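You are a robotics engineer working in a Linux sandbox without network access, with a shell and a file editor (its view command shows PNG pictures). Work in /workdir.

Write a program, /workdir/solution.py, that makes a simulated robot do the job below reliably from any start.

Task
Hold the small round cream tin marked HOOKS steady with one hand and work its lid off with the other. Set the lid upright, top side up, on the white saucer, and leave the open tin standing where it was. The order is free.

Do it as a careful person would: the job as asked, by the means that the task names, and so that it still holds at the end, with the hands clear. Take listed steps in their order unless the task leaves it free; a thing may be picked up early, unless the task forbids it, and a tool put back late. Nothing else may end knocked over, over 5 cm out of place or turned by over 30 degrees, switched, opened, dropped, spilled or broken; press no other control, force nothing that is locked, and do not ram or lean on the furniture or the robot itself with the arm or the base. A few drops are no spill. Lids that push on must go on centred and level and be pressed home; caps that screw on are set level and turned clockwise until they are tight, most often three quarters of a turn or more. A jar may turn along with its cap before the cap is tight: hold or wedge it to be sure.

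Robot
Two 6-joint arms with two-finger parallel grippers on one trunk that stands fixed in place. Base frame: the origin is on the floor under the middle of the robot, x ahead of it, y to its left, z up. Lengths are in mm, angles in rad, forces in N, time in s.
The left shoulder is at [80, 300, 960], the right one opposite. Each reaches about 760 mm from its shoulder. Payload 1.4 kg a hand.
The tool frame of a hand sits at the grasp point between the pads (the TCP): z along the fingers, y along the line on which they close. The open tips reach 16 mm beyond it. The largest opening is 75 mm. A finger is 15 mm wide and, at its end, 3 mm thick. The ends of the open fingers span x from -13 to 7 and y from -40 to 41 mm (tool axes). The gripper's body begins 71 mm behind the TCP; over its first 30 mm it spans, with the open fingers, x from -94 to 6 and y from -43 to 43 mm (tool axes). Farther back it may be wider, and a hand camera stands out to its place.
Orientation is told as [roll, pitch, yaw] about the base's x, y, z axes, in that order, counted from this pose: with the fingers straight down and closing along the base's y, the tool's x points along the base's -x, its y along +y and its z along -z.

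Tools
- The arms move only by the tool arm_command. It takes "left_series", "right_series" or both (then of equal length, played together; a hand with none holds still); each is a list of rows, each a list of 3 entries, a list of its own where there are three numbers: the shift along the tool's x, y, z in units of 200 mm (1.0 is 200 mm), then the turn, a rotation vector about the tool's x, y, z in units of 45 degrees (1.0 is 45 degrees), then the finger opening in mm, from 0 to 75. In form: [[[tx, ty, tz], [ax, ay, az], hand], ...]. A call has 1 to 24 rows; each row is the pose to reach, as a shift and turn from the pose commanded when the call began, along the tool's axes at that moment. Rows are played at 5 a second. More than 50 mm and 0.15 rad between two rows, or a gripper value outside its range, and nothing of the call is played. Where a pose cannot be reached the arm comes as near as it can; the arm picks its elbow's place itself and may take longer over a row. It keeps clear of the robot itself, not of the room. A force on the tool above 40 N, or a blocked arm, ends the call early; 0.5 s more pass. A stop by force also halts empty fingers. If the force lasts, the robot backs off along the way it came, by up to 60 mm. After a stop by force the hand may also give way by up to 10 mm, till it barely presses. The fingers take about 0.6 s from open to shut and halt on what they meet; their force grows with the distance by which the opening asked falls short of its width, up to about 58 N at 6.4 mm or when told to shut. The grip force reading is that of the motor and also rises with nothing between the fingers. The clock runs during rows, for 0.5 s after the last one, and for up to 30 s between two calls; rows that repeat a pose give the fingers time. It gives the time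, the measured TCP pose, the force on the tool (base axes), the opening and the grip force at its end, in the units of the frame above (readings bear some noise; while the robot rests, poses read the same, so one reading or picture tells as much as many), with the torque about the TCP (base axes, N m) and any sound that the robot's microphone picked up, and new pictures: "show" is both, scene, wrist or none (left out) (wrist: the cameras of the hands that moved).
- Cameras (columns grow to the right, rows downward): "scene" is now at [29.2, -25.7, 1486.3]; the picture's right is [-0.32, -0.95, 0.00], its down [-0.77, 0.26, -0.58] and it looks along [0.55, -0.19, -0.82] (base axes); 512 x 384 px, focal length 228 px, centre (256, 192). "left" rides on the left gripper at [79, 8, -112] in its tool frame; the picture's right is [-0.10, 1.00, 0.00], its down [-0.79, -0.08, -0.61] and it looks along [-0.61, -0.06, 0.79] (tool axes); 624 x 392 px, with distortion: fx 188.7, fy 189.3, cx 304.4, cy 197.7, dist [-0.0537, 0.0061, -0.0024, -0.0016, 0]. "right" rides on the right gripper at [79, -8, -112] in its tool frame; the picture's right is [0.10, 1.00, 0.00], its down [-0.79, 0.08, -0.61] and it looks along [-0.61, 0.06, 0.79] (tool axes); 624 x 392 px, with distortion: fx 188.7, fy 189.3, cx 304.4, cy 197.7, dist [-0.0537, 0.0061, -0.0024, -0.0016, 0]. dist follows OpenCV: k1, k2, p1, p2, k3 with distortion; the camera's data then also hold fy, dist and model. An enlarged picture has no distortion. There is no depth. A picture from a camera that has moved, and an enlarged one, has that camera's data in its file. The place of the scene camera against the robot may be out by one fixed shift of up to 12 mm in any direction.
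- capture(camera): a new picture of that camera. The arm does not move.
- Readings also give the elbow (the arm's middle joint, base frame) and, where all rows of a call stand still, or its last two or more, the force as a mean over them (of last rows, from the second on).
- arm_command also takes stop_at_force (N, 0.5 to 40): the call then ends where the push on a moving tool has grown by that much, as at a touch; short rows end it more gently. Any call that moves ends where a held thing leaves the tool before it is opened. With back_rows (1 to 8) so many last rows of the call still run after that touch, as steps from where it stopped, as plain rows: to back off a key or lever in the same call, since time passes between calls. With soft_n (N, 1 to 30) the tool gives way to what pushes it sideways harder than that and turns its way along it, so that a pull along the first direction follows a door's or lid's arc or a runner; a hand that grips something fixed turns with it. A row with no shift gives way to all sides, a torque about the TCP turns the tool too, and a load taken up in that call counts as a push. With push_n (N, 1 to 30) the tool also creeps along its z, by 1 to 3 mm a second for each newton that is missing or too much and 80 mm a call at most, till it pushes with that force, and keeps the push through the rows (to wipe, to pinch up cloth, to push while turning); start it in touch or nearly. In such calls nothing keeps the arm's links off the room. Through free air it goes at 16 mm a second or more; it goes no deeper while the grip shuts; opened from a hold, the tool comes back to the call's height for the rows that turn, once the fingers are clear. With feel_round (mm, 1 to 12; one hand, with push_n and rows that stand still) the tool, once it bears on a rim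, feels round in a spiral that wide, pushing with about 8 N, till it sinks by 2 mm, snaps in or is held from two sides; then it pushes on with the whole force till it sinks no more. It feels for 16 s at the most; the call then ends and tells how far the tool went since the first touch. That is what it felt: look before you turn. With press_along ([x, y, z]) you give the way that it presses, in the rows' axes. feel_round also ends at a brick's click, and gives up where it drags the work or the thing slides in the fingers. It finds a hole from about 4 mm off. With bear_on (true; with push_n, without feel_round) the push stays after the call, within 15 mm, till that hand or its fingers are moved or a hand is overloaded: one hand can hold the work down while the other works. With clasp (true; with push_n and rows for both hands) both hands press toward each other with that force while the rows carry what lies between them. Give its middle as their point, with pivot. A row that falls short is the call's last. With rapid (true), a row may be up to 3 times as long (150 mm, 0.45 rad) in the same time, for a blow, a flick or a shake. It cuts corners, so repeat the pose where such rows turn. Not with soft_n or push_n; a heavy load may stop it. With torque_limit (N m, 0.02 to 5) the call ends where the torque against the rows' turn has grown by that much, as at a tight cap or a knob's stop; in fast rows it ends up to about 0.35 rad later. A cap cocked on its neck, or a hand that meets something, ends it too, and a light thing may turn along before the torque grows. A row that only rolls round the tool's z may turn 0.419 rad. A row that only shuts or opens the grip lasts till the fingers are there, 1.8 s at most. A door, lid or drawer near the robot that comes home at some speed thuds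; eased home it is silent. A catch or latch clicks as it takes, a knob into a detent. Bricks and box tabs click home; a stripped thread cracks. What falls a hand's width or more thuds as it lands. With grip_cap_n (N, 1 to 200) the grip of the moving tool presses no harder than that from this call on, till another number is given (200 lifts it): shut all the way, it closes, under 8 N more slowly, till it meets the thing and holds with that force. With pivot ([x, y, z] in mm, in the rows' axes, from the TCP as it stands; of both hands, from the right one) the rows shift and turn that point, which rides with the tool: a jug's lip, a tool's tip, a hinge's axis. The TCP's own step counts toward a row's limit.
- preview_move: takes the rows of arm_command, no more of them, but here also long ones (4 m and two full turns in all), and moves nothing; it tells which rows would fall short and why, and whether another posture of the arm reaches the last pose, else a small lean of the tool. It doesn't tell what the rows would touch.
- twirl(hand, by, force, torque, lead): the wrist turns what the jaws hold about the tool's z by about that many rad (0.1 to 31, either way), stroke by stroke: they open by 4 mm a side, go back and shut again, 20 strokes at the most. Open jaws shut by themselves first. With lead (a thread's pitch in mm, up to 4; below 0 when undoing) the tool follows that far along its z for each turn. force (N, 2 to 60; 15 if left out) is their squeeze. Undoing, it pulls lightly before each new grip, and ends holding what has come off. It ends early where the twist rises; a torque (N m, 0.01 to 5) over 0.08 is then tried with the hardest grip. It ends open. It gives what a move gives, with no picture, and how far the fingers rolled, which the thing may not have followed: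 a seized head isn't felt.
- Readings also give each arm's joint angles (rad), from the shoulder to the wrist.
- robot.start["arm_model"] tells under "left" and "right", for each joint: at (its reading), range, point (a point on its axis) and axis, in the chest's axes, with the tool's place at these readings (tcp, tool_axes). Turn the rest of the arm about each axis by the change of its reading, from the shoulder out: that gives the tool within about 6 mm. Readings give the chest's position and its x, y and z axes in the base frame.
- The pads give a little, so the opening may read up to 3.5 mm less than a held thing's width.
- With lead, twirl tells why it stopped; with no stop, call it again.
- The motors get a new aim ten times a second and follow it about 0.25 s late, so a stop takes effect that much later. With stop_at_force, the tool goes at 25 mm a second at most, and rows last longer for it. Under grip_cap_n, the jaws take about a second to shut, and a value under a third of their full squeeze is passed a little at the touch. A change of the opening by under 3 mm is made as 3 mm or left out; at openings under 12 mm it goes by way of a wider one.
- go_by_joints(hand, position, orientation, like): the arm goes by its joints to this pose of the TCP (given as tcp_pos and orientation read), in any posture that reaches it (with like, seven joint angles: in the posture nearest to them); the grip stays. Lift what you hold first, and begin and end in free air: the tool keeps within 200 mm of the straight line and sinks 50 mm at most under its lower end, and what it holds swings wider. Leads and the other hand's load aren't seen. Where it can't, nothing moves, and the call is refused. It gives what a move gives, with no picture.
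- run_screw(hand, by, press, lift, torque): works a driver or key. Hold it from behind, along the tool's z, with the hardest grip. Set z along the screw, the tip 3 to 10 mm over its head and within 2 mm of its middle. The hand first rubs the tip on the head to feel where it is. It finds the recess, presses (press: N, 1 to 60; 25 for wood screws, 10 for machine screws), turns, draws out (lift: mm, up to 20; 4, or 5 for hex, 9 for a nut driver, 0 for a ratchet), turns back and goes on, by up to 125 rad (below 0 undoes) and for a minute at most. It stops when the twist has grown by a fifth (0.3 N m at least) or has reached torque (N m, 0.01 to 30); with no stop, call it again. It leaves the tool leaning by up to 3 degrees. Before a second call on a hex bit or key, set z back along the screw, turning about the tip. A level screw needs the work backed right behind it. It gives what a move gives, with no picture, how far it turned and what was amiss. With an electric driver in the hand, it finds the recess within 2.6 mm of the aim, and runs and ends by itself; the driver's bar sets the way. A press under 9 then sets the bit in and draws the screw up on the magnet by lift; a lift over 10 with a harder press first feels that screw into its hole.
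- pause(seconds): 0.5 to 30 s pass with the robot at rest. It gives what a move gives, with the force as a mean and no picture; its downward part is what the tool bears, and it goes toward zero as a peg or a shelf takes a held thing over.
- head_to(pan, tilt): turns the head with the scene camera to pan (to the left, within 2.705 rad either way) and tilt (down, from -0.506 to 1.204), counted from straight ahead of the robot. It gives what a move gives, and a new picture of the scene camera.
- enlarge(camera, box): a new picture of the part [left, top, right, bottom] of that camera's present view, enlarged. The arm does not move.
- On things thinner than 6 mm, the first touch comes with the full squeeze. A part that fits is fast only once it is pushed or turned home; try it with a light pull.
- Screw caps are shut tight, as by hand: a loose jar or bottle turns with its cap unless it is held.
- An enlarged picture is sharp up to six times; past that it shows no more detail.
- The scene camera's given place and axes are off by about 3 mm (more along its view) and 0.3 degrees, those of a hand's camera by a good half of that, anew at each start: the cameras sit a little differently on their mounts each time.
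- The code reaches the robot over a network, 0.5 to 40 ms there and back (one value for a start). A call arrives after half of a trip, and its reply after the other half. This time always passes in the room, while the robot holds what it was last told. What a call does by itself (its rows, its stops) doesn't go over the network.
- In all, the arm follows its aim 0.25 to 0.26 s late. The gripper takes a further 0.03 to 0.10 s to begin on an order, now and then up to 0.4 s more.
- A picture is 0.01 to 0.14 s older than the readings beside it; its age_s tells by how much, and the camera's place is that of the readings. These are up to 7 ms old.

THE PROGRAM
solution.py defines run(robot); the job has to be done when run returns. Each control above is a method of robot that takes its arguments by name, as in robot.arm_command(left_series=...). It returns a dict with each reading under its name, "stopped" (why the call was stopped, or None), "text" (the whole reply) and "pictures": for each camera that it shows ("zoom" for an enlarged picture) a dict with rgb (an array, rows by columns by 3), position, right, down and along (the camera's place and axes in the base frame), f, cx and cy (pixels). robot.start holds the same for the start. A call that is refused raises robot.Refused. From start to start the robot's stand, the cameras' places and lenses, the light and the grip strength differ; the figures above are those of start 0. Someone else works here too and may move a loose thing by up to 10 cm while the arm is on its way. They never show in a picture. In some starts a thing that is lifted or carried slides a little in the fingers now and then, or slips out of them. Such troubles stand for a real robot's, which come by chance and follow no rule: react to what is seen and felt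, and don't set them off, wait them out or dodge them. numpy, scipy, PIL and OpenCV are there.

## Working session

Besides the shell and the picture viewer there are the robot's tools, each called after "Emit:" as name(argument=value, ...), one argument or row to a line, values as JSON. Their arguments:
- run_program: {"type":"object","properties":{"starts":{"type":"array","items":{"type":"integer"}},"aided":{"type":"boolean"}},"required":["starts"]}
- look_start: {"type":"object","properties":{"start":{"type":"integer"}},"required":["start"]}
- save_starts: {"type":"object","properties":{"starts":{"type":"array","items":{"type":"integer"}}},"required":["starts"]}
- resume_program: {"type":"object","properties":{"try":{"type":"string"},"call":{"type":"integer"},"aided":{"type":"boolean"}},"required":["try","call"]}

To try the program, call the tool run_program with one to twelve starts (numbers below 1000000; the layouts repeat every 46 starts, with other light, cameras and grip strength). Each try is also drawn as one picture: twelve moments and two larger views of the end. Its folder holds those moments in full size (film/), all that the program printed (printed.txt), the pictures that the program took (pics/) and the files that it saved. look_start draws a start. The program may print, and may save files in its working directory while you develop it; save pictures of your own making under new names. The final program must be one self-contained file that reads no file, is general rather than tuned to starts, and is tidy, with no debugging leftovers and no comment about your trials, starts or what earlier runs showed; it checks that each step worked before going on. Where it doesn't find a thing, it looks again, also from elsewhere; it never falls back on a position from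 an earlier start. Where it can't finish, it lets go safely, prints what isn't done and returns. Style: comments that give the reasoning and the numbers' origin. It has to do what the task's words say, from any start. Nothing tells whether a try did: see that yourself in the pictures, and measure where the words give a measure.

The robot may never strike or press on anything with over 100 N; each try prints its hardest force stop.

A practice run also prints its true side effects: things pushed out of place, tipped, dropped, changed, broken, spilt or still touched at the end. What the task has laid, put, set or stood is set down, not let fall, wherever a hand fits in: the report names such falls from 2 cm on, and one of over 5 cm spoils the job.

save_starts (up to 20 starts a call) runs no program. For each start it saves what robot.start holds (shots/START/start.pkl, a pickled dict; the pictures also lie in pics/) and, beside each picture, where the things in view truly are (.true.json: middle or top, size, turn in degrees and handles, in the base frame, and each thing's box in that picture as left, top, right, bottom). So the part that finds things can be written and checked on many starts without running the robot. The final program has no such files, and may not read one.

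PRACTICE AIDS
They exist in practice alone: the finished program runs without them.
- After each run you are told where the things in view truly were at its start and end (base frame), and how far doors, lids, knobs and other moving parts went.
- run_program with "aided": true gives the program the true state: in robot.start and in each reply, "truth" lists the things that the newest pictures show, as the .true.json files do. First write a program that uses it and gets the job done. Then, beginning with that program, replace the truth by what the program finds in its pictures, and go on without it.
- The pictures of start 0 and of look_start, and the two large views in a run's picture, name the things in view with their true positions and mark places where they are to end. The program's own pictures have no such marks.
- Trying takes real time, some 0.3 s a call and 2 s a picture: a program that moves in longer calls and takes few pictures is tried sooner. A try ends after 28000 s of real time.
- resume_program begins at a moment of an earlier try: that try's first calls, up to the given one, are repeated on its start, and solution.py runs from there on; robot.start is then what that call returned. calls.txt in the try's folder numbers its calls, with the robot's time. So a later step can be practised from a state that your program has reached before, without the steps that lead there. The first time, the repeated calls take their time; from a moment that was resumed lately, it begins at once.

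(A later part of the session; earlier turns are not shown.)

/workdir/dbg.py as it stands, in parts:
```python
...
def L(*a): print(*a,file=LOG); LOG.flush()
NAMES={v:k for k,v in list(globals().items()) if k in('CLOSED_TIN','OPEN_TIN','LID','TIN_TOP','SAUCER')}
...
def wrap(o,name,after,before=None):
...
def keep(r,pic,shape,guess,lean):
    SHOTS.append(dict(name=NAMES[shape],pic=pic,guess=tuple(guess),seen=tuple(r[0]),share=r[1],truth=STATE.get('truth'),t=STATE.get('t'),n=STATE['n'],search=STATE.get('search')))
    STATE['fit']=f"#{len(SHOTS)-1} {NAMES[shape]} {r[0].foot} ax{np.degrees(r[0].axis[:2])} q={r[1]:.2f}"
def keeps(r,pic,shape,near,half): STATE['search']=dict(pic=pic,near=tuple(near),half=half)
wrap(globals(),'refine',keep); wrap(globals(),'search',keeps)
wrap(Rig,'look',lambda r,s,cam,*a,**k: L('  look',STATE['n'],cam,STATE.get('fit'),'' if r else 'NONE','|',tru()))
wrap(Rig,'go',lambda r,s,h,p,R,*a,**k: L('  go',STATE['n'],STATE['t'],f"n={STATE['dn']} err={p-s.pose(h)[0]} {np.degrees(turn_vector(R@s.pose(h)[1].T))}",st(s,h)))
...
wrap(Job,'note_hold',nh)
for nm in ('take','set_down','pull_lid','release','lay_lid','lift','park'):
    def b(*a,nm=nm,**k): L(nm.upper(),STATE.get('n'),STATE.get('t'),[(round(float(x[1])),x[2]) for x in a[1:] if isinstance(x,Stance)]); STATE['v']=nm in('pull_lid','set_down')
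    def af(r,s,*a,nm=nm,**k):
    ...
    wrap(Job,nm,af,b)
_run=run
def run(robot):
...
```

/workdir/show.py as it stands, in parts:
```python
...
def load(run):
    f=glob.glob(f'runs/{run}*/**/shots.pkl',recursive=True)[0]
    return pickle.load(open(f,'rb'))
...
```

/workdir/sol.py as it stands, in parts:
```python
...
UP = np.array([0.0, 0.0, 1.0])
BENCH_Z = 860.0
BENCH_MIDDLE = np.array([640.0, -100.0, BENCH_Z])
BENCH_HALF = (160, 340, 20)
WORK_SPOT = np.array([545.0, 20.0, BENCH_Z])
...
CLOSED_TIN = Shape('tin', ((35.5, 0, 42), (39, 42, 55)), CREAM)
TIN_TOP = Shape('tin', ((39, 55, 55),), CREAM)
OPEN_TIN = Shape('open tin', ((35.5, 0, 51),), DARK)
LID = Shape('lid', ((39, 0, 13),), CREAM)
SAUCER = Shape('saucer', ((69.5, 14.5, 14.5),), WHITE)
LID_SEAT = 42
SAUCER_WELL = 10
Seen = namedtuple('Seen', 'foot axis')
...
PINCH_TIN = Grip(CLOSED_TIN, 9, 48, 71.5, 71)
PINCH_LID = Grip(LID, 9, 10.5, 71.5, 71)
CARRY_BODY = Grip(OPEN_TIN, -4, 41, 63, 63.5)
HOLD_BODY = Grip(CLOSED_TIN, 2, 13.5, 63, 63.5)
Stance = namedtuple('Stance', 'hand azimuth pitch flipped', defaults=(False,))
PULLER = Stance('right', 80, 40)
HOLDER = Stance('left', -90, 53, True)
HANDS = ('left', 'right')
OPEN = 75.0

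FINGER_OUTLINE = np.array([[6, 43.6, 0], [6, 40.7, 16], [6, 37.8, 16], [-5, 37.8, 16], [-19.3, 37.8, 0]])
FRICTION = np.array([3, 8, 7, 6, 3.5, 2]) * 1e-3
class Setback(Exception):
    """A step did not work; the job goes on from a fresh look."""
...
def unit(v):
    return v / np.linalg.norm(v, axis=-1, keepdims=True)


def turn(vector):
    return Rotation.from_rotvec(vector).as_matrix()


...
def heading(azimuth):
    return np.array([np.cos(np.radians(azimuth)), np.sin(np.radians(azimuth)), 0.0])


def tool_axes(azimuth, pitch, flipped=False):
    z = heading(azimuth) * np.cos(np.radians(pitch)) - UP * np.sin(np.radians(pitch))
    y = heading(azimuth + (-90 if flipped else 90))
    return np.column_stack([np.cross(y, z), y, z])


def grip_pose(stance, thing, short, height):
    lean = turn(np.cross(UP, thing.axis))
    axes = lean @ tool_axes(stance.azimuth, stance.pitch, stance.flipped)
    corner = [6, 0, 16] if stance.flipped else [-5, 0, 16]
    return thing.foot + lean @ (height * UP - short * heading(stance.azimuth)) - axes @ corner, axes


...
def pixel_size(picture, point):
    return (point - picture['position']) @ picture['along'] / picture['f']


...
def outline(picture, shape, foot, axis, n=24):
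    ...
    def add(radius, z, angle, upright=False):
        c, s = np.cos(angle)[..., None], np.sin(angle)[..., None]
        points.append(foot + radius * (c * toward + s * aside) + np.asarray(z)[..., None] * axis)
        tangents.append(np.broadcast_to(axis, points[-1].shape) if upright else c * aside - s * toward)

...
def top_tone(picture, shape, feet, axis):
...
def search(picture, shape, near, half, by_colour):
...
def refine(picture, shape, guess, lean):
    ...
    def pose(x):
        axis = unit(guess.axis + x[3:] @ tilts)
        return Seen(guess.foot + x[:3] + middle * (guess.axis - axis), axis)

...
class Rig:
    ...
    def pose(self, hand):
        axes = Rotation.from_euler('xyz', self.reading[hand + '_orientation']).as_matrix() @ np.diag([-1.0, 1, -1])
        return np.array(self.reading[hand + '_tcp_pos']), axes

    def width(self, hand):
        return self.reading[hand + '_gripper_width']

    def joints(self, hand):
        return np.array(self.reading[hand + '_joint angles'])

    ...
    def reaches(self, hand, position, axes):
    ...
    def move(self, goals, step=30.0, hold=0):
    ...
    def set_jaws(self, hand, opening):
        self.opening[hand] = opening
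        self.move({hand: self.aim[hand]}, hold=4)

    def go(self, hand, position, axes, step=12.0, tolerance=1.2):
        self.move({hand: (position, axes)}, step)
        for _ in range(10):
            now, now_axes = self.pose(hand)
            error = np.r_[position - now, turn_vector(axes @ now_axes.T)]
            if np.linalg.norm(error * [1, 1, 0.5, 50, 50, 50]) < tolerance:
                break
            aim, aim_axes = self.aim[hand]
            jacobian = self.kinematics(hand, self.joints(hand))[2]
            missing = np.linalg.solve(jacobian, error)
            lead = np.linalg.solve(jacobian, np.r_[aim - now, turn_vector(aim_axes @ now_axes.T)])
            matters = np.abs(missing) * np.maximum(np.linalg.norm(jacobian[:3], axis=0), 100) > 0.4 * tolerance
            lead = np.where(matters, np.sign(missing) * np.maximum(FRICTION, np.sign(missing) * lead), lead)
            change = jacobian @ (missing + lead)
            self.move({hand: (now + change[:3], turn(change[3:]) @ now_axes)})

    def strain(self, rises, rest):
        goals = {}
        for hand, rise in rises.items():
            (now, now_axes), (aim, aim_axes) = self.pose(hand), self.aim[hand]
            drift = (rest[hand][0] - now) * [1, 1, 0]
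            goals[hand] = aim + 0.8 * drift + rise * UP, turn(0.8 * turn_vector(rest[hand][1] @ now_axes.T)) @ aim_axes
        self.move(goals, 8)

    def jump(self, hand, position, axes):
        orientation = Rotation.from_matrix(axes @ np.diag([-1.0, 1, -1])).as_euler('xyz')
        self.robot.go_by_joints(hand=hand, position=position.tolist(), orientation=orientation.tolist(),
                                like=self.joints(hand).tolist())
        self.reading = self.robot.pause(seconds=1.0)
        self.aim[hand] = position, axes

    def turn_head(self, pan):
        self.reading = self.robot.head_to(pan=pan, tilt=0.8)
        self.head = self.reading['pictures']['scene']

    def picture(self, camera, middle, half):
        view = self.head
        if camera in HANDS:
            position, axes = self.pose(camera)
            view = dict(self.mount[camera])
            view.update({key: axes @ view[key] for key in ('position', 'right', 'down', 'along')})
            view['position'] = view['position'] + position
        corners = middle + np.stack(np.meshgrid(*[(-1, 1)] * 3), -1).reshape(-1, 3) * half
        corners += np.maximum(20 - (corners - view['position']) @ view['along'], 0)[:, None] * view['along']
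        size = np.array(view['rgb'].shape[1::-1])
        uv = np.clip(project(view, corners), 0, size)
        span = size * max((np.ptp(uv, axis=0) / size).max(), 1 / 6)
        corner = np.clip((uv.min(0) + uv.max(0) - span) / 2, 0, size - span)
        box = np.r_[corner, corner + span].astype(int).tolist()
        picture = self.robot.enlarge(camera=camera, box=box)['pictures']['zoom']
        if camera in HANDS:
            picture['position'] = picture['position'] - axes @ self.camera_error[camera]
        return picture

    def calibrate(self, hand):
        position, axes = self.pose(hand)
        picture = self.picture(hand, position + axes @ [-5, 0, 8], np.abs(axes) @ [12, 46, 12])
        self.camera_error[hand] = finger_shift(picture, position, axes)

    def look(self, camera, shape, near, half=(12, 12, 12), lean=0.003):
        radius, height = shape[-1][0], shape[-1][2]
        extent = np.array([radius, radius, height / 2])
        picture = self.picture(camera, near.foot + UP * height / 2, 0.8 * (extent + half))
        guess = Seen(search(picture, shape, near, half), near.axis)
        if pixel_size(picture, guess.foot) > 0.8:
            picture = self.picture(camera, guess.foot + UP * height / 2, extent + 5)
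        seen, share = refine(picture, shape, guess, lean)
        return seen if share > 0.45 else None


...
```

```bash
cd /workdir && sed -i 's/^CREAM = .*/CREAM = ((0.15, -0.7), (1.0, -0.14))/' sol.py && cat > t6.py <<'E'
import pickle,glob
from sol import *
import sol
np.set_printoptions(precision=2,suppress=True,linewidth=200)
for d in sorted(glob.glob('runs/016*')):
    S=pickle.load(open(d+'/shots.pkl','rb'))
    s=S[1]; pic=s['search']['pic']
    f,sc=search(pic,LID,Seen(*s['seen']),(60,60,20),True)
    # tin blanked out: what else looks like a tin or lid
    out=[]
    p2=dict(pic); im=pic['rgb'].copy(); m=np.zeros(im.shape[:2],np.uint8)
    uv=outline(pic,CLOSED_TIN,*S[0]['seen'])[0]; cv2.fillConvexPoly(m,cv2.convexHull(uv.astype(np.int32)),255); m=cv2.dilate(m,np.ones((13,13),np.uint8))
    p2['rgb']=cv2.inpaint(im,m,5,cv2.INPAINT_TELEA)
    for sh in (CLOSED_TIN,LID,OPEN_TIN):
        g,s2=search(p2,sh,Seen(BENCH_MIDDLE,UP),BENCH_HALF,True); out.append((round(float(s2),2),g.round()))
    print(d[9:],round(sc,2),top_tone(pic,LID,np.array([f]),UP)[0],out)
E
python3 t6.py
```

```text
start1 0.35 [ 0.5  -0.42] [(0.38, array([798., 227., 872.])), (0.34, array([799., 235., 871.])), (0.34, array([799., 194., 878.]))]
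start10 0.35 [ 0.54 -0.44] [(0.36, array([799., 226., 873.])), (0.35, array([ 605., -315.,  861.])), (0.31, array([799., 193., 877.]))]
start11 0.32 [ 0.69 -0.47] [(0.28, array([ 762., -185.,  859.])), (0.33, array([ 782., -188.,  879.])), (0.26, array([ 770., -313.,  845.]))]
start12 0.31 [ 0.63 -0.47] [(0.35, array([ 764., -136.,  854.])), (0.38, array([ 787., -432.,  880.])), (0.27, array([ 748., -254.,  858.]))]
start2 0.33 [ 0.57 -0.43] [(0.29, array([ 756., -185.,  854.])), (0.35, array([ 774., -191.,  872.])), (0.26, array([ 744., -301.,  862.]))]
start3 0.32 [ 0.61 -0.42] [(0.33, array([ 765., -144.,  857.])), (0.38, array([ 779., -149.,  870.])), (0.27, array([ 772., -272.,  841.]))]
start4 0.35 [ 0.54 -0.43] [(0.34, array([798., 230., 871.])), (0.36, array([ 582., -301.,  880.])), (0.31, array([793., 194., 872.]))]
start5 0.32 [ 0.5  -0.41] [(0.31, array([798.,  47., 858.])), (0.34, array([ 782., -191.,  879.])), (0.29, array([763., 236., 880.]))]
start6 0.35 [ 0.56 -0.43] [(0.33, array([ 768., -136.,  857.])), (0.37, array([ 790., -138.,  879.])), (0.23, array([ 752., -276.,  865.]))]
start7 0.35 [ 0.65 -0.45] [(0.37, array([799., 219., 874.])), (0.35, array([ 606., -327.,  863.])), (0.3, array([790., 183., 871.]))]
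start8 0.34 [ 0.54 -0.42] [(0.28, array([ 760., -188.,  858.])), (0.34, array([ 586., -254.,  876.])), (0.26, array([797., 239., 869.]))]
start9 0.34 [ 0.54 -0.43] [(0.34, array([ 765., -141.,  856.])), (0.37, array([ 779., -144.,  869.])), (0.27, array([769., -22., 841.]))]
```

```bash
cd /workdir && python3 - <<'E'
s=open('sol.py').read()
a=s.index("    def look(self, camera")
s=s[:a]+'''    def look(self, camera, shape, near, half=CLOSE, lean=0.003):
        radius, _, height = shape.walls[-1]
        extent = np.array([radius, radius, height / 2])
        picture = self.picture(camera, near.foot + UP * height / 2, 0.8 * (extent + half))
        foot, score = search(picture, shape, near, half, by_colour=max(half) >= 30)
        if score < 0.45:
            return None
        if pixel_size(picture, foot) > 0.8:
            picture = self.picture(camera, foot + UP * height / 2, extent + 5)
        return refine(picture, shape, Seen(foot, near.axis), lean)[0]


# --------------------------------------------------------------------- job

def apart(a, b):
    return np.linalg.norm((a - b)[:2])


class Job:
    def __init__(self, robot):
        self.rig = Rig(robot)
        self.held = {}
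        self.parked = set()
        self.home = None
        self.home_stance = None
        self.tin_at = None

    # -- looking

    def park(self):
        for hand, side in (('right', -1), ('left', 1)):
            if hand not in self.parked:
                self.rig.jump(hand, np.array([480.0, 470 * side, BENCH_Z + 140]), tool_axes(22 * side, 70))
                self.parked.add(hand)

    def find(self, camera, shape):
        seen = self.rig.look(camera, shape, Seen(BENCH_MIDDLE, UP), BENCH_HALF)
        if seen is None:
            return None
        ray = seen.foot - self.rig.view(camera)['position']
        return Seen(seen.foot + ray * (BENCH_Z - seen.foot[2]) / ray[2], UP)

    def viewpoints(self):
        for pan in (0, -0.35, 0.35):
            self.rig.turn_head(pan)
            yield 'scene'
        self.parked.discard('right')
        self.rig.jump('right', np.array([500.0, -100, BENCH_Z + 200]), tool_axes(0, 88))
        yield 'right'

    def survey(self):
        for camera in self.viewpoints():
            saucer, body = self.find(camera, SAUCER), self.find(camera, OPEN_TIN)
            cover = self.find(camera, LID if body else CLOSED_TIN)
            if saucer and cover:
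                return (saucer, body, cover) if body else (saucer, cover, None)
        raise Setback('the tin, its lid or the saucer is not to be seen')

    def expect(self, hand, shape, near, *args, **kwargs):
        seen = self.rig.look(hand, shape, near, *args, **kwargs)
        if seen is None:
            raise Setback(f'the {hand} camera does not see the {shape.name} where it should be')
        return seen

    # -- gripping

    def stance_for(self, places, grip, hands, azimuth=None, pitches=(40, 37, 34, 31, 28)):
        for pitch in pitches:
            for hand in hands:
                outward = places[0].foot - self.rig.robot.start['arm_model'][hand]['point'][0]
                stance = Stance(hand, np.degrees(np.arctan2(outward[1], outward[0])) if azimuth is None else azimuth, pitch)
                if all(self.rig.reaches(hand, *grip_pose(stance, place, grip.short - 6, grip.height + 35)) for place in places):
                    return stance
        raise Setback(f'no hand reaches there with the {grip.shape.name}')

    def squeeze(self, hand, grip):
        rig = self.rig
        rig.set_jaws(hand, grip.trial)
        if rig.width(hand) < grip.trial + 0.9:
            return False
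        rig.set_jaws(hand, rig.width(hand) - 7)
        return rig.width(hand) > grip.firm

    def take(self, stance, grip, thing):
        rig, hand = self.rig, stance.hand
        self.parked.discard(hand)
        rig.jump(hand, *grip_pose(stance._replace(pitch=min(stance.pitch, 44)), thing, grip.short + 80, max(grip.height + 62, 90)))
        thing = self.expect(hand, grip.shape, thing, (45, 45, 30), 0.1)
        rig.go(hand, *grip_pose(stance, thing, grip.short + 55, grip.height + 28), tolerance=4)
        thing = self.expect(hand, grip.shape, thing, lean=0.1)
        shape = TIN_TOP if stance.flipped else grip.shape
        for swing in (0, -11, -5, -16) if stance.flipped else (0, -11, 6, -5, 11):
            trial = stance._replace(azimuth=stance.azimuth + swing)
            rig.go(hand, *grip_pose(trial, thing, grip.short + 20, grip.height + 1), tolerance=2)
            thing = self.expect(hand, shape, thing)
            if self.home is None:
                self.home, self.home_stance = thing, stance
            rig.go(hand, *grip_pose(trial, thing, grip.short, grip.height), 8, rounds=4)
            if self.squeeze(hand, grip):
                self.note_hold(hand, self.expect(hand, shape, thing))
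                return trial
            rig.set_jaws(hand, OPEN)
            rig.go(hand, *grip_pose(trial, thing, grip.short + 20, grip.height + 1), tolerance=4)
            thing = self.expect(hand, shape, thing, (28, 28, 6))
        raise Setback(f'the {hand} hand gets no firm grip on the {shape.name}')

    def note_hold(self, hand, thing):
        position, axes = self.rig.pose(hand)
        self.held[hand] = Seen(axes.T @ (thing.foot - position), axes.T @ thing.axis)

    def in_hand(self, hand):
        position, axes = self.rig.pose(hand)
        return Seen(position + axes @ self.held[hand].foot, axes @ self.held[hand].axis)

    def check_hold(self, hand, shape):
        if not self.rig.gripping(hand):
            raise Setback(f'the {hand} hand has lost the {shape.name}')
        seen = self.rig.look(hand, shape, self.in_hand(hand), lean=0.02)
        if seen:
            self.note_hold(hand, seen)

    # -- carrying

    def carry_pose(self, stance, place, above=0):
        held = self.held[stance.hand]
        axes = grip_pose(stance, place, 0, 0)[1]
        axes = turn(np.cross(axes @ held.axis, place.axis)) @ axes
        return place.foot + above * UP - axes @ held.foot, axes

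    def lift(self, hand, by):
        position, axes = self.rig.pose(hand)
        self.rig.go(hand, position + by * UP, axes, 6, 4)

    def lower(self, hand, rest):
        rig, stalled = self.rig, 0
        for _ in range(28):
            before = rig.pose(hand)[0][2]
            rig.strain({hand: -4}, {hand: rest})
            now = rig.pose(hand)[0][2]
            stalled = stalled + 1 if before - now < 1.2 else 0
            if stalled >= (3 if now < rest[0][2] + 6 else 7):
                return
        raise Setback('found nothing to set the load on')

    def set_down(self, stance, shape, place):
        self.check_hold(stance.hand, shape)
        self.rig.go(stance.hand, *self.carry_pose(stance, place, 10), 6, 2.5)
        self.lower(stance.hand, self.carry_pose(stance, place))
        self.release(stance.hand)

    def release(self, hand):
        rig = self.rig
        position, axes = rig.pose(hand)
        rig.move({hand: (position, axes)}, 6)
        rig.set_jaws(hand, OPEN)
        self.held.pop(hand, None)
        back = -unit(axes[:, 2] * [1, 1, 0])
        rig.move({hand: (position + 30 * back + 20 * UP, axes)}, 8)
        flatter = turn(max(0, -axes[2, 2] - 0.68) * 1.5 * np.cross(UP, back))
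        rig.move({hand: (position + 80 * back + 65 * UP, flatter @ axes)}, 20)

    def carry_tin(self, stance, grip, tin, spot):
        stance = self.take(stance, grip, tin)
        place = self.home if spot is None else Seen(np.r_[spot[:2], self.in_hand(stance.hand).foot[2]], self.in_hand(stance.hand).axis)
        self.lift(stance.hand, 22)
        self.rig.go(stance.hand, *self.carry_pose(stance, place, 22), 14, 4)
        self.set_down(stance, grip.shape, place)
        return apart(self.expect(stance.hand, grip.shape, place, (30, 30, 20)).foot, place.foot)

    def lay_lid(self, hand, saucer, height):
        rig = self.rig
        bench = self.in_hand(hand)
        place = Seen(np.r_[saucer.foot[:2], bench.foot[2] - height], bench.axis)
        stance = self.stance_for([place], PINCH_LID, [hand], pitches=[40, 38])
        position, axes = self.carry_pose(stance, place, 40)
        rig.go(hand, position - 45 * heading(stance.azimuth), axes, 20, 4)
        place = self.expect(hand, SAUCER, place, (125, 125, 15))
        stance = self.stance_for([place], PINCH_LID, [hand], pitches=[40, 38])
        rig.go(hand, *self.carry_pose(stance, place, 38), 12, 4)
        place = self.expect(hand, SAUCER, place, (18, 18, 12), lean=0.03)
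        self.set_down(stance, LID, Seen(place.foot + SAUCER_WELL * UP, place.axis))

    def pull_lid(self):
        rig = self.rig
        rest = {hand: rig.pose(hand) for hand in HANDS}
        for _ in range(24):
            rig.strain({'left': -7, 'right': 7}, rest)
            parted = (rig.pose('right')[0] - rest['right'][0] - rig.pose('left')[0] + rest['left'][0])[2]
            if parted > 12:
                break
        else:
            raise Setback('the lid does not give')
        rig.move({'left': rest['left'], 'right': (rest['right'][0] + max(parted, 25) * UP, rest['right'][1])}, 10)
        foot, axis = self.held['right']
        self.held['right'] = Seen(foot + LID_SEAT * axis, axis)
        self.check_hold('right', LID)

    # -- the steps

    def fetch_tin(self, tin):
        stance = self.stance_for([tin, Seen(WORK_SPOT, UP)], PINCH_TIN, ['right', 'left'])
        if self.carry_tin(stance, PINCH_TIN, tin, WORK_SPOT) < 20:
            self.tin_at = 'work'

    def open_tin(self, tin, saucer):
        rig = self.rig
        self.tin_at = None
        self.take(HOLDER, HOLD_BODY, tin)
        stance = self.take(PULLER, PINCH_TIN, tin)
        bench = self.in_hand('right').foot[2]
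        self.pull_lid()
        rig.move({'right': (rig.aim['right'][0] - 85 * heading(stance.azimuth), rig.aim['right'][1])}, 14)
        if not rig.gripping('left'):
            raise Setback('the left hand has lost the tin')
        self.lay_lid('right', saucer, self.in_hand('right').foot[2] - bench)
        self.release('left')

    def move_lid(self, lid, saucer):
        stance = self.stance_for([lid, saucer], PINCH_LID, ['right', 'left'], pitches=[40])
        self.take(stance, PINCH_LID, lid)
        self.lift(stance.hand, 25)
        self.lay_lid(stance.hand, saucer, 25)

    def return_tin(self, tin):
        self.tin_at = None
        stance = self.stance_for([self.home, tin], CARRY_BODY, [self.home_stance.hand], self.home_stance.azimuth)
        if self.carry_tin(stance, CARRY_BODY, tin, None) < 10:
            self.tin_at = 'home'

    def let_go(self):
        rig = self.rig
        for hand in sorted({'left', 'right'} - self.parked, key=lambda h: (rig.gripping(h), h == 'left')):
            if rig.gripping(hand):
                position, axes = rig.pose(hand)
                self.lower(hand, (position - 100 * UP, axes))
            self.release(hand)

    def next_step(self):
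        self.park()
        saucer, tin, lid = self.survey()
        if lid is None:
            if self.tin_at == 'work':
                self.open_tin(tin, saucer)
            else:
                self.fetch_tin(tin)
        elif apart(lid.foot, saucer.foot) > 25:
            self.move_lid(lid, saucer)
        elif self.tin_at != 'home' or apart(tin.foot, self.home.foot) > 45:
            self.return_tin(tin)
        else:
            return False
        return True

    def run(self):
        self.park()
        for hand in HANDS:
            self.rig.calibrate(hand)
        for _ in range(14):
            try:
                if not self.next_step():
                    print('done')
                    return
            except (Setback, self.rig.robot.Refused) as trouble:
                print('setback:', trouble)
                self.let_go()
        print('not done')


def run(robot):
    Job(robot).run()
'''
s=s.replace("OPEN = 75.0\n","OPEN = 75.0\nCLOSE = (12, 12, 12)\n")
s=s.replace("def go(self, hand, position, axes, step=12.0, tolerance=1.2):","def go(self, hand, position, axes, step=12.0, tolerance=1.2, rounds=10):").replace("        for _ in range(10):\n            now, now_axes","        for _ in range(rounds):\n            now, now_axes")
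s=s.replace('''    def joints(self, hand):''','''    def gripping(self, hand):
        return self.opening[hand] < min(OPEN, self.width(hand) - 1.5)

    def joints(self, hand):''')
s=s.replace('''    def picture(self, camera, middle, half):
        view = self.head
        if camera in HANDS:
            position, axes = self.pose(camera)
            view = dict(self.mount[camera])
            view.update({key: axes @ view[key] for key in ('position', 'right', 'down', 'along')})
            view['position'] = view['position'] + position
''','''    def view(self, camera):
        if camera not in HANDS:
            return self.head
        position, axes = self.pose(camera)
        view = dict(self.mount[camera])
        view.update({key: axes @ view[key] for key in ('position', 'right', 'down', 'along')})
        view['position'] = view['position'] + position
        return view

    def picture(self, camera, middle, half):
        view = self.view(camera)
''').replace("picture['position'] - axes @ self.camera_error[camera]","picture['position'] - self.pose(camera)[1] @ self.camera_error[camera]")
open('sol.py','w').write(s)

d=open('dbg.py').read()
d=d.replace("def keeps(r,pic,shape,near,half): STATE['search']=dict(pic=pic,near=tuple(near),half=half)",
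"""def keeps(r,pic,shape,near,half,by_colour):
    STATE['search']=dict(pic=pic,near=tuple(near),half=half,score=r[1])
    if r[1]<.45:
        STATE['fit']=f"{NAMES[shape]} {r[0]}"
        if shape is not OPEN_TIN or pic['position'][2]<1300: keep((Seen(r[0],near.axis),0),pic,shape,near,0)""")
d=d.replace("STATE.get('fit'),'' if r else 'NONE'","STATE.get('fit'),f\"sc={STATE['search']['score']:.2f}\",'' if r else 'NONE'")
d=d.replace("for nm in ('take','set_down','pull_lid','release','lay_lid','lift','park'):","for nm in ('take','set_down','pull_lid','release','lay_lid','lift','park','let_go','lower','fetch_tin','open_tin','move_lid','return_tin'):").replace("nm in('pull_lid','set_down')","nm in('pull_lid','lower')")
d=d.replace("_run=run","""def sq(r,s,h,grip):
    L('  SQ',h,NAMES[grip.shape],r,s.rig.width(h))
    if not r: print('regrip',h,NAMES[grip.shape],s.rig.width(h))
wrap(Job,'squeeze',sq)
_run=run""")
open('dbg.py','w').write(d)
E
cat sol.py dbg.py > solution.py && python3 -c "import ast;ast.parse(open('solution.py').read())"
```

```text
(no output)
```

Emit:
run_program(
  starts=[1,2,3,4,5,7],
  aided=true,
)

```text
start 1: the program ran to its end; ended at 75 s after 85 calls; force stops 0; side effects: none; picture: runs/021_start1/film.png
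truly, at the start (base frame, mm): tin middle [670.0, -100.0, 886.0], turned -90.0 degrees; pink-rimmed saucer middle [630.0, -300.0, 868.0], turned -90.0 degrees; tin lid middle [670.0, -100.0, 908.0], turned -90.0 degrees; marker pen middle [780.0, -410.0, 869.0], turned -82.0 degrees; contents card middle [805.0, -270.0, 860.0], turned -90.0 degrees; rabbit figurine middle [809.0, 371.0, 910.0], turned 160.0 degrees; rubber stamp middle [790.0, -120.0, 898.0], turned -90.0 degrees; wrapped bundle middle [830.0, 250.0, 888.0], turned -80.0 degrees
truly, at the end (base frame, mm): tin middle [541.0, -66.0, 886.0], turned -92.0 degrees; tin lid middle [541.0, -66.0, 908.0], turned -92.0 degrees; pink-rimmed saucer middle [630.0, -300.0, 868.0], turned -90.0 degrees; rubber stamp middle [790.0, -120.0, 898.0], turned -90.0 degrees; small parcel middle [832.0, 60.0, 905.0], turned -90.0 degrees; contents card middle [805.0, -270.0, 860.0], turned -90.0 degrees; wrapped bundle middle [830.0, 250.0, 888.0], turned -80.0 degrees; ink pad middle [875.0, -130.0, 866.0], turned -90.0 degrees; parcel scale tare key middle [960.0, -10.0, 895.0], slid to -0.0 (shut 0.0, open 3.0); marker pen middle [780.0, -410.0, 869.0], turned -82.0 degrees; rabbit figurine middle [809.0, 371.0, 910.0], turned 160.0 degrees
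truly, parts that move: parcel scale tare key slides from 0 (shut) to 3 (open) mm: -0 at the start, -0 to -0 on the way, -0 at the end; label dial turns from 0 (shut) to 180 (open) degrees: 0 at the start, 0 to 0 on the way, 0 at the end
regrip right CLOSED_TIN 71.4
setback: the right camera does not see the tin where it should be
EXC Setback('a move ended early (stopped in row 1 (left hand): the held thing left the tool; the commanded pose is now the measured one)')

start 2: the program ran to its end; ended at 181 s after 234 calls; force stops 0; side effects: none; picture: runs/021_start2/film.png
truly, at the start (base frame, mm): tin middle [670.0, -50.0, 886.0], turned -90.0 degrees; pink-rimmed saucer middle [630.0, -250.0, 868.0], turned -90.0 degrees; tin lid middle [670.0, -50.0, 908.0], turned -90.0 degrees; marker pen middle [780.0, -360.0, 869.0], turned -82.0 degrees; contents card middle [805.0, -220.0, 860.0], turned -90.0 degrees; rabbit figurine middle [809.0, 421.0, 910.0], turned 160.0 degrees; wrapped bundle middle [830.0, 300.0, 888.0], turned -80.0 degrees
truly, at the end (base frame, mm): tin middle [736.0, -26.0, 886.0], turned 179.0 degrees; pink-rimmed saucer middle [630.0, -250.0, 868.0], turned -90.0 degrees; marker pen middle [780.0, -360.0, 869.0], turned -82.0 degrees; rabbit figurine middle [809.0, 421.0, 910.0], turned 160.0 degrees; teacup middle [811.0, 531.0, 891.0], turned 110.0 degrees; teacup middle [819.0, 629.0, 891.0], turned -70.0 degrees; hardware pouch middle [850.0, -518.0, 865.0]; wrapped bundle middle [830.0, 300.0, 888.0], turned -80.0 degrees; contents card middle [805.0, -220.0, 860.0], turned -90.0 degrees; packing tape roll middle [890.0, -370.0, 884.0], turned -90.0 degrees
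truly, parts that move: parcel scale tare key slides from 0 (shut) to 3 (open) mm: -0 at the start, -0 to -0 on the way, -0 at the end; label dial turns from 0 (shut) to 180 (open) degrees: 0 at the start, 0 to 0 on the way, 0 at the end; label printer print key slides from 0 (shut) to 3 (open) mm: -0 at the start, -0 to -0 on the way, -0 at the end; label printer switch turns from 0 (shut) to 50 (open) degrees: -0 at the start, -0 to -0 on the way, -0 at the end
regrip right CLOSED_TIN 72.2
regrip right CLOSED_TIN 71.1
regrip right CLOSED_TIN 71.5
regrip right CLOSED_TIN 69.1
regrip right CLOSED_TIN 71.9
setback: the right hand gets no firm grip on the tin
regrip right CLOSED_TIN 71.9
regrip right CLOSED_TIN 72.2
regrip right CLOSED_TIN 71.5
regrip right CLOSED_TIN 71.5
setback: a move ended early (stopped in row 4 (right hand): the held thing left the tool; the commanded pose is now the measured one)
setback: no hand reaches there with the tin
setback: no hand reaches there with the tin
setback: no hand reaches there with the tin
setback: no hand reaches there with the tin
setback: no hand reaches there with the tin
setback: no hand reaches there with the tin
setback: no hand reaches there with the tin
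setback: no hand reaches there with the tin
setback: no hand reaches there with the tin
setback: no hand reaches there with the tin
setback: no hand reaches there with the tin
setback: no hand reaches there with the tin
not done

start 3: the program ran to its end; ended at 337 s after 380 calls; force stops 0; side effects: none; picture: runs/021_start3/film.png
truly, at the start (base frame, mm): tin middle [670.0, 0.0, 886.0], turned -90.0 degrees; pink-rimmed saucer middle [630.0, -200.0, 868.0], turned -90.0 degrees; marker pen middle [780.0, -310.0, 869.0], turned -82.0 degrees; tin lid middle [670.0, 0.0, 908.0], turned -90.0 degrees; contents card middle [805.0, -170.0, 860.0], turned -90.0 degrees; wrapped bundle middle [830.0, 350.0, 888.0], turned -80.0 degrees; rabbit figurine middle [809.0, 471.0, 910.0], turned 160.0 degrees
truly, at the end (base frame, mm): tin middle [709.0, 10.0, 886.0], turned -96.0 degrees; tin lid middle [709.0, 10.0, 908.0], turned -96.0 degrees; pink-rimmed saucer middle [630.0, -200.0, 868.0], turned -90.0 degrees; rubber stamp middle [790.0, -20.0, 898.0], turned -90.0 degrees; contents card middle [805.0, -170.0, 860.0], turned -90.0 degrees; ink pad middle [875.0, -30.0, 866.0], turned -90.0 degrees; small parcel middle [832.0, 160.0, 905.0], turned -90.0 degrees; marker pen middle [780.0, -310.0, 869.0], turned -82.0 degrees; rabbit figurine middle [809.0, 471.0, 910.0], turned 160.0 degrees; teacup middle [811.0, 581.0, 891.0], turned 110.0 degrees; wrapped bundle middle [830.0, 350.0, 888.0], turned -80.0 degrees; parcel scale tare key middle [960.0, 90.0, 895.0], slid to -0.0 (shut 0.0, open 3.0); packing tape roll middle [890.0, -320.0, 884.0], turned -90.0 degrees; teacup middle [819.0, 679.0, 891.0], turned -70.0 degrees
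truly, parts that move: parcel scale tare key slides from 0 (shut) to 3 (open) mm: -0 at the start, -0 to -0 on the way, -0 at the end; label dial turns from 0 (shut) to 180 (open) degrees: 0 at the start, 0 to 0 on the way, 0 at the end; label printer print key slides from 0 (shut) to 3 (open) mm: -0 at the start, -0 to -0 on the way, -0 at the end; label printer switch turns from 0 (shut) to 50 (open) degrees: -0 at the start, -0 to -0 on the way, -0 at the end
regrip right CLOSED_TIN 71.8
regrip right CLOSED_TIN 71.8
regrip right CLOSED_TIN 71.8
setback: a move ended early (out of reach)
setback: the right camera does not see the tin where it should be
setback: the right camera does not see the tin where it should be
setback: the right camera does not see the tin where it should be
regrip right CLOSED_TIN 71.0
regrip right CLOSED_TIN 72.2
setback: the right camera does not see the tin where it should be
setback: the right camera does not see the tin where it should be
regrip right CLOSED_TIN 72.2
setback: the right camera does not see the tin where it should be
regrip right CLOSED_TIN 72.2
setback: the right camera does not see the tin where it should be
regrip left CLOSED_TIN 71.0
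setback: the left camera does not see the tin where it should be
setback: the right camera does not see the tin where it should be
setback: the right camera does not see the tin where it should be
setback: the right camera does not see the tin where it should be
setback: the right camera does not see the tin where it should be
setback: the right camera does not see the tin where it should be
not done

start 4: the program ran to its end; ended at 96 s after 108 calls; force stops 0; side effects: tin is still touched; picture: runs/021_start4/film.png
truly, at the start (base frame, mm): tin middle [670.0, -100.0, 886.0], turned -90.0 degrees; pink-rimmed saucer middle [630.0, -300.0, 868.0], turned -90.0 degrees; tin lid middle [670.0, -100.0, 908.0], turned -90.0 degrees; marker pen middle [780.0, -410.0, 869.0], turned -82.0 degrees; contents card middle [805.0, -270.0, 860.0], turned -90.0 degrees; rabbit figurine middle [809.0, 371.0, 910.0], turned 160.0 degrees; rubber stamp middle [790.0, -120.0, 898.0], turned -90.0 degrees; wrapped bundle middle [830.0, 250.0, 888.0], turned -80.0 degrees
truly, at the end (base frame, mm): tin middle [545.0, 12.0, 886.0], turned -76.0 degrees; tin lid middle [545.0, 12.0, 909.0], turned -77.0 degrees; small parcel middle [832.0, 60.0, 905.0], turned -90.0 degrees; rubber stamp middle [790.0, -120.0, 898.0], turned -90.0 degrees; pink-rimmed saucer middle [630.0, -300.0, 868.0], turned -90.0 degrees; wrapped bundle middle [830.0, 250.0, 888.0], turned -80.0 degrees; ink pad middle [875.0, -130.0, 866.0], turned -90.0 degrees; contents card middle [805.0, -270.0, 860.0], turned -90.0 degrees; rabbit figurine middle [809.0, 371.0, 910.0], turned 160.0 degrees
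truly, parts that move: parcel scale tare key slides from 0 (shut) to 3 (open) mm: -0 at the start, -0 to -0 on the way, -0 at the end; label dial turns from 0 (shut) to 180 (open) degrees: 0 at the start, 0 to 0 on the way, 0 at the end; label printer print key slides from 0 (shut) to 3 (open) mm: -0 at the start, -0 to -0 on the way, -0 at the end
regrip right CLOSED_TIN 71.1
setback: a move ended early (stopped in row 1 (right hand): the held thing left the tool; the commanded pose is now the measured one)
EXC Setback('a move ended early (stopped in row 1 (right hand): the held thing left the tool; the commanded pose is now the measured one)')

start 5: the program ran to its end; ended at 214 s after 236 calls; force stops 0; side effects: none; picture: runs/021_start5/film.png
truly, at the start (base frame, mm): tin middle [670.0, -50.0, 886.0], turned -90.0 degrees; pink-rimmed saucer middle [630.0, -250.0, 868.0], turned -90.0 degrees; tin lid middle [670.0, -50.0, 908.0], turned -90.0 degrees; marker pen middle [780.0, -360.0, 869.0], turned -82.0 degrees; contents card middle [805.0, -220.0, 860.0], turned -90.0 degrees; rabbit figurine middle [809.0, 421.0, 910.0], turned 160.0 degrees; wrapped bundle middle [830.0, 300.0, 888.0], turned -80.0 degrees
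truly, at the end (base frame, mm): tin middle [551.0, 20.0, 886.0], turned -78.0 degrees; pink-rimmed saucer middle [630.0, -250.0, 868.0], turned -90.0 degrees; marker pen middle [780.0, -360.0, 869.0], turned -82.0 degrees; contents card middle [851.0, -210.0, 860.0], turned -112.0 degrees; rubber stamp middle [790.0, -70.0, 898.0], turned -90.0 degrees; tin lid middle [911.0, -226.0, 867.0], turned -119.0 degrees; packing tape roll middle [890.0, -370.0, 884.0], turned -90.0 degrees; ink pad middle [875.0, -80.0, 866.0], turned -90.0 degrees; hardware pouch middle [850.0, -518.0, 865.0]; rabbit figurine middle [809.0, 421.0, 910.0], turned 160.0 degrees; teacup middle [811.0, 531.0, 891.0], turned 110.0 degrees; label printer switch middle [1050.0, -270.0, 959.0], turned to -0.0 degrees (shut 0.0, open 50.0); label printer print key middle [1060.0, -225.0, 951.0], slid to -0.0 (shut 0.0, open 3.0); small parcel middle [832.0, 110.0, 905.0], turned -90.0 degrees; tape measure middle [1030.0, -430.0, 893.0], turned -60.0 degrees; parcel scale tare key middle [960.0, 40.0, 895.0], slid to -0.0 (shut 0.0, open 3.0)
truly, parts that move: parcel scale tare key slides from 0 (shut) to 3 (open) mm: -0 at the start, -0 to -0 on the way, -0 at the end; label dial turns from 0 (shut) to 180 (open) degrees: 0 at the start, 0 to 0 on the way, 0 at the end; label printer print key slides from 0 (shut) to 3 (open) mm: -0 at the start, -0 to -0 on the way, -0 at the end; label printer switch turns from 0 (shut) to 50 (open) degrees: -0 at the start, -0 to -0 on the way, -0 at the end
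regrip right CLOSED_TIN 71.0
pull calls 14
setback: a move ended early (stopped in row 11 (right hand): the held thing left the tool; the commanded pose is now the measured one)
setback: the right camera does not see the lid where it should be
setback: the right camera does not see the saucer where it should be
setback: the right camera does not see the saucer where it should be
EXC Setback('a move ended early (stopped in row 1 (right hand): the held thing left the tool; the commanded pose is now the measured one)')

start 7: the program ran to its end; ended at 114 s after 124 calls; force stops 0; side effects: none; picture: runs/021_start7/film.png
truly, at the start (base frame, mm): tin middle [670.0, -100.0, 886.0], turned -90.0 degrees; pink-rimmed saucer middle [630.0, -300.0, 868.0], turned -90.0 degrees; tin lid middle [670.0, -100.0, 908.0], turned -90.0 degrees; marker pen middle [780.0, -410.0, 869.0], turned -82.0 degrees; contents card middle [805.0, -270.0, 860.0], turned -90.0 degrees; rabbit figurine middle [809.0, 371.0, 910.0], turned 160.0 degrees; rubber stamp middle [790.0, -120.0, 898.0], turned -90.0 degrees; wrapped bundle middle [830.0, 250.0, 888.0], turned -80.0 degrees
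truly, at the end (base frame, mm): tin middle [547.0, 6.0, 886.0], turned -96.0 degrees; tin lid middle [547.0, 6.0, 908.0], turned -96.0 degrees; pink-rimmed saucer middle [630.0, -300.0, 868.0], turned -90.0 degrees; small parcel middle [832.0, 60.0, 905.0], turned -90.0 degrees; rubber stamp middle [790.0, -120.0, 898.0], turned -90.0 degrees; wrapped bundle middle [830.0, 250.0, 888.0], turned -80.0 degrees; marker pen middle [780.0, -410.0, 869.0], turned -82.0 degrees; ink pad middle [875.0, -130.0, 866.0], turned -90.0 degrees; contents card middle [805.0, -270.0, 860.0], turned -90.0 degrees; hardware pouch middle [850.0, -568.0, 865.0]; parcel scale tare key middle [960.0, -10.0, 895.0], slid to -0.0 (shut 0.0, open 3.0); packing tape roll middle [890.0, -420.0, 884.0], turned -90.0 degrees
truly, parts that move: parcel scale tare key slides from 0 (shut) to 3 (open) mm: -0 at the start, -0 to -0 on the way, -0 at the end; label dial turns from 0 (shut) to 180 (open) degrees: 0 at the start, 0 to 0 on the way, 0 at the end; label printer print key slides from 0 (shut) to 3 (open) mm: -0 at the start, -0 to -0 on the way, -0 at the end
regrip right CLOSED_TIN 71.2
regrip right CLOSED_TIN 71.2
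regrip right CLOSED_TIN 71.2
regrip left CLOSED_TIN 63.6
setback: a move ended early (stopped in row 4 (left hand): the held thing left the tool; the commanded pose is now the measured one)
EXC Setback('a move ended early (out of reach)')
```

```bash
cd /workdir && cut -c1-215 runs/021_start2/log.txt | sed -n 3,62p | sed 's/ saucer\[.*//; s/in lid\[[^]]*\]y[-0-9]*t[0-9]*//'
```

```text
  jump 4 l p=[ 479.4  470.4 1000.9] p-aim=[-0.6  0.4  0.9] rot=[ 0.1 -0.1 -0.2] F=[-5.  -2.4 -3.8] w=75.0 g=0.1
calib left [2.4 1.4 2.5]
calib right [ 0.5  0.6 -1.3]
PARK 6 5.3 []
  look 9 scene #0 SAUCER [ 622.7 -247.1  872.5] ax[-0.3  0.2] q=0.85 sc=0.89  | tin[670. -50. 886.]y-90t0
  look 10 scene OPEN_TIN [760.9 237.3 877.6] sc=0.27 NONE | tin[670. -50. 886.]y-90t0
  look 12 scene #1 CLOSED_TIN [676.5 -51.4 857.7] ax[ 0.1 -0.1] q=0.92 sc=0.76  | tin[670. -50. 886.]y-90t0
FETCH_TIN 12 6.6 []
TAKE 12 6.6 [(22, 40)]
  jump 14 r p=[577.3 -87.5 972.6] p-aim=[-0.1  3.  -3.9] rot=[0.  0.4 0.1] F=[4.5 2.7 1.4] w=75.0 g=0.0
  look 15 right #2 CLOSED_TIN [673.2 -46.7 867.1] ax[-0.1 -3.5] q=0.91 sc=0.57  | tin[670. -50. 886.]y-90t0 
  go 16 12.9 n=1 err=[ 3.7 -0.4 -2.4] [ 0.6 -0.3 -0.5] r p=[595.7 -81.  949.9] p-aim=[-3.7  0.4  2.4] rot=[-0.6  0.3  0.5] F=[-9.3 -2.6 -0.2] w=75.0 g=0.0
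  look 17 right #3 CLOSED_TIN [672.3 -46.2 866. ] ax[ 0.  -3.4] q=0.88 sc=0.73  | tin[670. -50. 886.]y-90t0 
  go 19 15.2 n=2 err=[-0.5 -1.  -1.1] [-0.1  0.2 -0.1] r p=[631.6 -65.2 921.5] p-aim=[0.3 1.3 6.1] rot=[ 0.1 -0.9  0.4] F=[-10.4  -4.7  -1.1] w=75.0 g=0.0
  look 20 right #4 CLOSED_TIN [670.5 -45.3 865.2] ax[-0.  -3.4] q=0.89 sc=0.72  | tin[670. -50. 886.]y-90t0 
  go 24 18.8 n=4 err=[0.3 0.7 0.3] [-0.  -0.1  0. ] r p=[647.4 -58.4 918.7] p-aim=[-1.4  0.1 -7.1] rot=[-0.4  0.5  0.2] F=[-6.3 -3.1 -1.5] w=75.0 g=0.0
  jaws 25 r p=[647.9 -58.6 920.2] p-aim=[-0.9 -0.1 -5.6] rot=[-0.4  0.4  0.2] F=[-3.1 -0.7 -0.2] w=72.2 g=6.1
  SQ right CLOSED_TIN False 72.2
  jaws 26 r p=[648.  -58.4 920.5] p-aim=[-0.8  0.1 -5.3] rot=[-0.4  0.3  0.2] F=[ 1.7 -0.1 -0.2] w=75.0 g=0.1
  go 28 23.4 n=2 err=[1.1 0.3 4.5] [ 0.3 -0.7  0. ] r p=[628.1 -65.6 915. ] p-aim=[ -2.2  -0.  -12.8] rot=[-0.6  1.4  0.1] F=[ 2.5  0.9 -1.4] w=75.0 g=0.2
  look 29 right #5 CLOSED_TIN [675.2 -45.3 867. ] ax[-0.1 -3.5] q=0.66 sc=0.46  | tin[674. -51. 886.]y-93t0 
  go 31 25.8 n=2 err=[0.6 0.7 2.8] [ 0.1 -0.5  0. ] r p=[630.8 -57.9 919. ] p-aim=[-0.4 -2.1  5.2] rot=[ 0.2 -0.4  0.1] F=[-12.3  -6.   -0.8] w=75.0 g=0.1
  look 32 right #6 CLOSED_TIN [675.  -44.  865.7] ax[-0.5 -3.6] q=0.92 sc=0.69  | tin[674. -51. 886.]y-93t0 
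  go 37 30.1 n=5 err=[ 1.5 -0.8  2.2] [ 0.2 -0.3 -0.3] r p=[649.  -51.3 917.3] p-aim=[ 1.7 -0.5  0. ] rot=[-0.3 -0.   0.2] F=[8.5 4.  0.9] w=75.0 g=0.2
  jaws 38 r p=[648.4 -50.9 915.6] p-aim=[ 1.1 -0.1 -1.7] rot=[-0.2  0.1  0.1] F=[4.3 1.7 0.9] w=71.1 g=0.0
  SQ right CLOSED_TIN False 71.1
  jaws 39 r p=[647.9 -51.5 914.8] p-aim=[ 0.6 -0.7 -2.5] rot=[-0.4  0.2  0.1] F=[-2.9 -2.  -1.6] w=75.0 g=0.0
  go 41 35.0 n=2 err=[-0.2  0.5 -2.2] [-0.1  0.2 -0. ] r p=[631.1 -56.5 922.3] p-aim=[ 0.9 -1.8 -8.4] rot=[-0.3  1.   0.1] F=[5.5 1.9 0.2] w=75.0 g=0.1
  look 42 right #7 CLOSED_TIN [680.5 -40.6 867.5] ax[-0.6 -3.7] q=0.71 sc=0.50  | tin[680. -47. 886.]y-91t0 
  go 44 37.4 n=2 err=[-0.4 -0.6 -0.5] [ 0.1 -0.  -0.1] r p=[641.1 -64.4 921.6] p-aim=[-1.3  3.9  6.1] rot=[ 0.2 -0.5 -0. ] F=[-11.6  -3.   -1.1] w=75.0 g=0.1
  look 45 right #8 CLOSED_TIN [680.7 -43.6 865.4] ax[ 0.  -3.4] q=0.91 sc=0.65  | tin[680. -47. 886.]y-91t0 
  go 49 40.9 n=4 err=[-0.3  0.3  2. ] [ 0.  0. -0.] r p=[659.4 -58.6 917.1] p-aim=[-0.6  2.1  1.1] rot=[ 0.2 -0.4  0.2] F=[ 3.   2.2 -0.3] w=75.0 g=0.2
  jaws 50 r p=[658.3 -59.6 916.9] p-aim=[-1.7  1.1  0.9] rot=[0.2 0.1 0.3] F=[-5.9 -1.8 -0.9] w=71.5 g=2.3
  SQ right CLOSED_TIN False 71.5
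  jaws 51 r p=[658.4 -59.7 916.9] p-aim=[-1.6  1.   0.9] rot=[0.1 0.1 0.2] F=[-4.4 -1.4 -0.6] w=75.0 g=0.0
  go 53 45.6 n=2 err=[ 1.1 -0.8 -1. ] [-0.   0.1 -0.1] r p=[640.4 -67.  920.5] p-aim=[-2.8  2.3 -9.5] rot=[-0.3  1.1  0.1] F=[ 5.1  2.6 -0.8] w=75.0 g=0.0
  look 54 right #9 CLOSED_TIN [687.1 -43.2 867.2] ax[-0.  -3.5] q=0.67 sc=0.52  | tin[686. -46. 886.]y-90t0 
  go 56 47.9 n=2 err=[-0.9 -0.  -0. ] [-0.   0.2 -0.1] r p=[645.4 -59.6 921.7] p-aim=[ 1.3 -0.9  5.7] rot=[ 0.4 -0.7  0.5] F=[-7.3 -3.8 -1. ] w=75.0 g=0.0
  look 57 right #10 CLOSED_TIN [686.2 -39.  866.5] ax[-0.3 -3.6] q=0.88 sc=0.71  | tin[686. -46. 886.]y-90t0 
  go 62 52.1 n=5 err=[-2.4  0.8 -1.3] [-0.3  0.3 -0. ] r p=[664.9 -50.3 921.6] p-aim=[ -0.9  -1.  -11.1] rot=[-0.5  1.1 -0.1] F=[-6.8 -2.5 -2.3] w=75.0 g=0.1
  jaws 63 r p=[665.  -50.4 922. ] p-aim=[ -0.8  -1.1 -10.7] rot=[-0.5  1.  -0.3] F=[-0.4 -0.2 -0.8] w=72.6 g=8.7
  jaws 64 r p=[664.8 -49.9 922.1] p-aim=[ -1.   -0.6 -10.6] rot=[-0.4  1.  -0. ] F=[-0.5 -0.5  0.5] w=69.1 g=35.1
  SQ right CLOSED_TIN False 69.1
  jaws 65 r p=[665.  -49.7 922.2] p-aim=[ -0.8  -0.4 -10.5] rot=[-0.4  1.  -0. ] F=[ 0.7  0.3 -1.5] w=75.0 g=0.0
  go 67 58.7 n=2 err=[-0.4  0.5  1.3] [-0.  -0.1 -0. ] r p=[643.8 -55.9 919.5] p-aim=[ 0.9 -2.2 -9.8] rot=[-0.4  0.9 -0. ] F=[12.5  4.2  0.8] w=75.0 g=0.0
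  look 68 right #11 CLOSED_TIN [696.2 -35.8 867.8] ax[-0.4 -3.7] q=0.71 sc=0.51  | tin[696. -43. 886.]y-99t0 
  go 70 61.2 n=2 err=[-0.3  0.3 -3.6] [-0.   0.4  0.1] r p=[658.9 -63.9 924.9] p-aim=[-0.5  2.   8.7] rot=[ 0.5 -0.7 -0.4] F=[-4.2 -0.6  1.1] w=75.0 g=0.1
  look 71 right #12 CLOSED_TIN [696.7 -38.7 865.6] ax[ 0.2 -3.3] q=0.94 sc=0.64  | tin[696. -43. 886.]y-99t0 
  go 74 64.0 n=3 err=[ 0.4 -0.4 -0. ] [-0.   0.   0.1] r p=[676.  -54.8 919.3] p-aim=[-0.4 -0.3  7.4] rot=[ 0.5 -0.9  0.1] F=[2.4 0.8 2. ] w=75.0 g=0.0
  jaws 75 r p=[675.8 -55.4 918.5] p-aim=[-0.6 -0.9  6.6] rot=[ 0.4 -0.5  0.2] F=[-8.9 -2.6 -0.5] w=71.9 g=5.2
  SQ right CLOSED_TIN False 71.9
  jaws 76 r p=[675.8 -55.2 918.5] p-aim=[-0.6 -0.7  6.6] rot=[ 0.4 -0.5  0.2] F=[-0.6 -1.   0.7] w=74.8 g=0.1
  go 78 68.9 n=2 err=[ 0.4 -1.   2.1] [ 0.2 -0.  -0.2] r p=[659.3 -65.1 917.6] p-aim=[ -2.5   2.4 -11.1] rot=[-0.6  1.2  0. ] F=[-3.7  0.4 -1. ] w=74.8 g=0.0
  look 79 right #13 CLOSED_TIN [702.1 -40.4 866.6] ax[ 0.3 -3.3] q=0.70 sc=0.50  | tin[701. -43. 886.]y-102t0 
   xx take the right hand gets no firm grip on the tin
   xx fetch_tin the right hand gets no firm grip on the tin
LET_GO 79 68.9 []
RELEASE 79 68.9 []
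  jaws 81 r p=[658.8 -64.9 917.4] p-aim=[-0.5  0.2 -0.2] rot=[0.  0.1 0.1] F=[-2.5 -0.2  0.2] w=74.8 g=0.0
PARK 83 74.5 []
```

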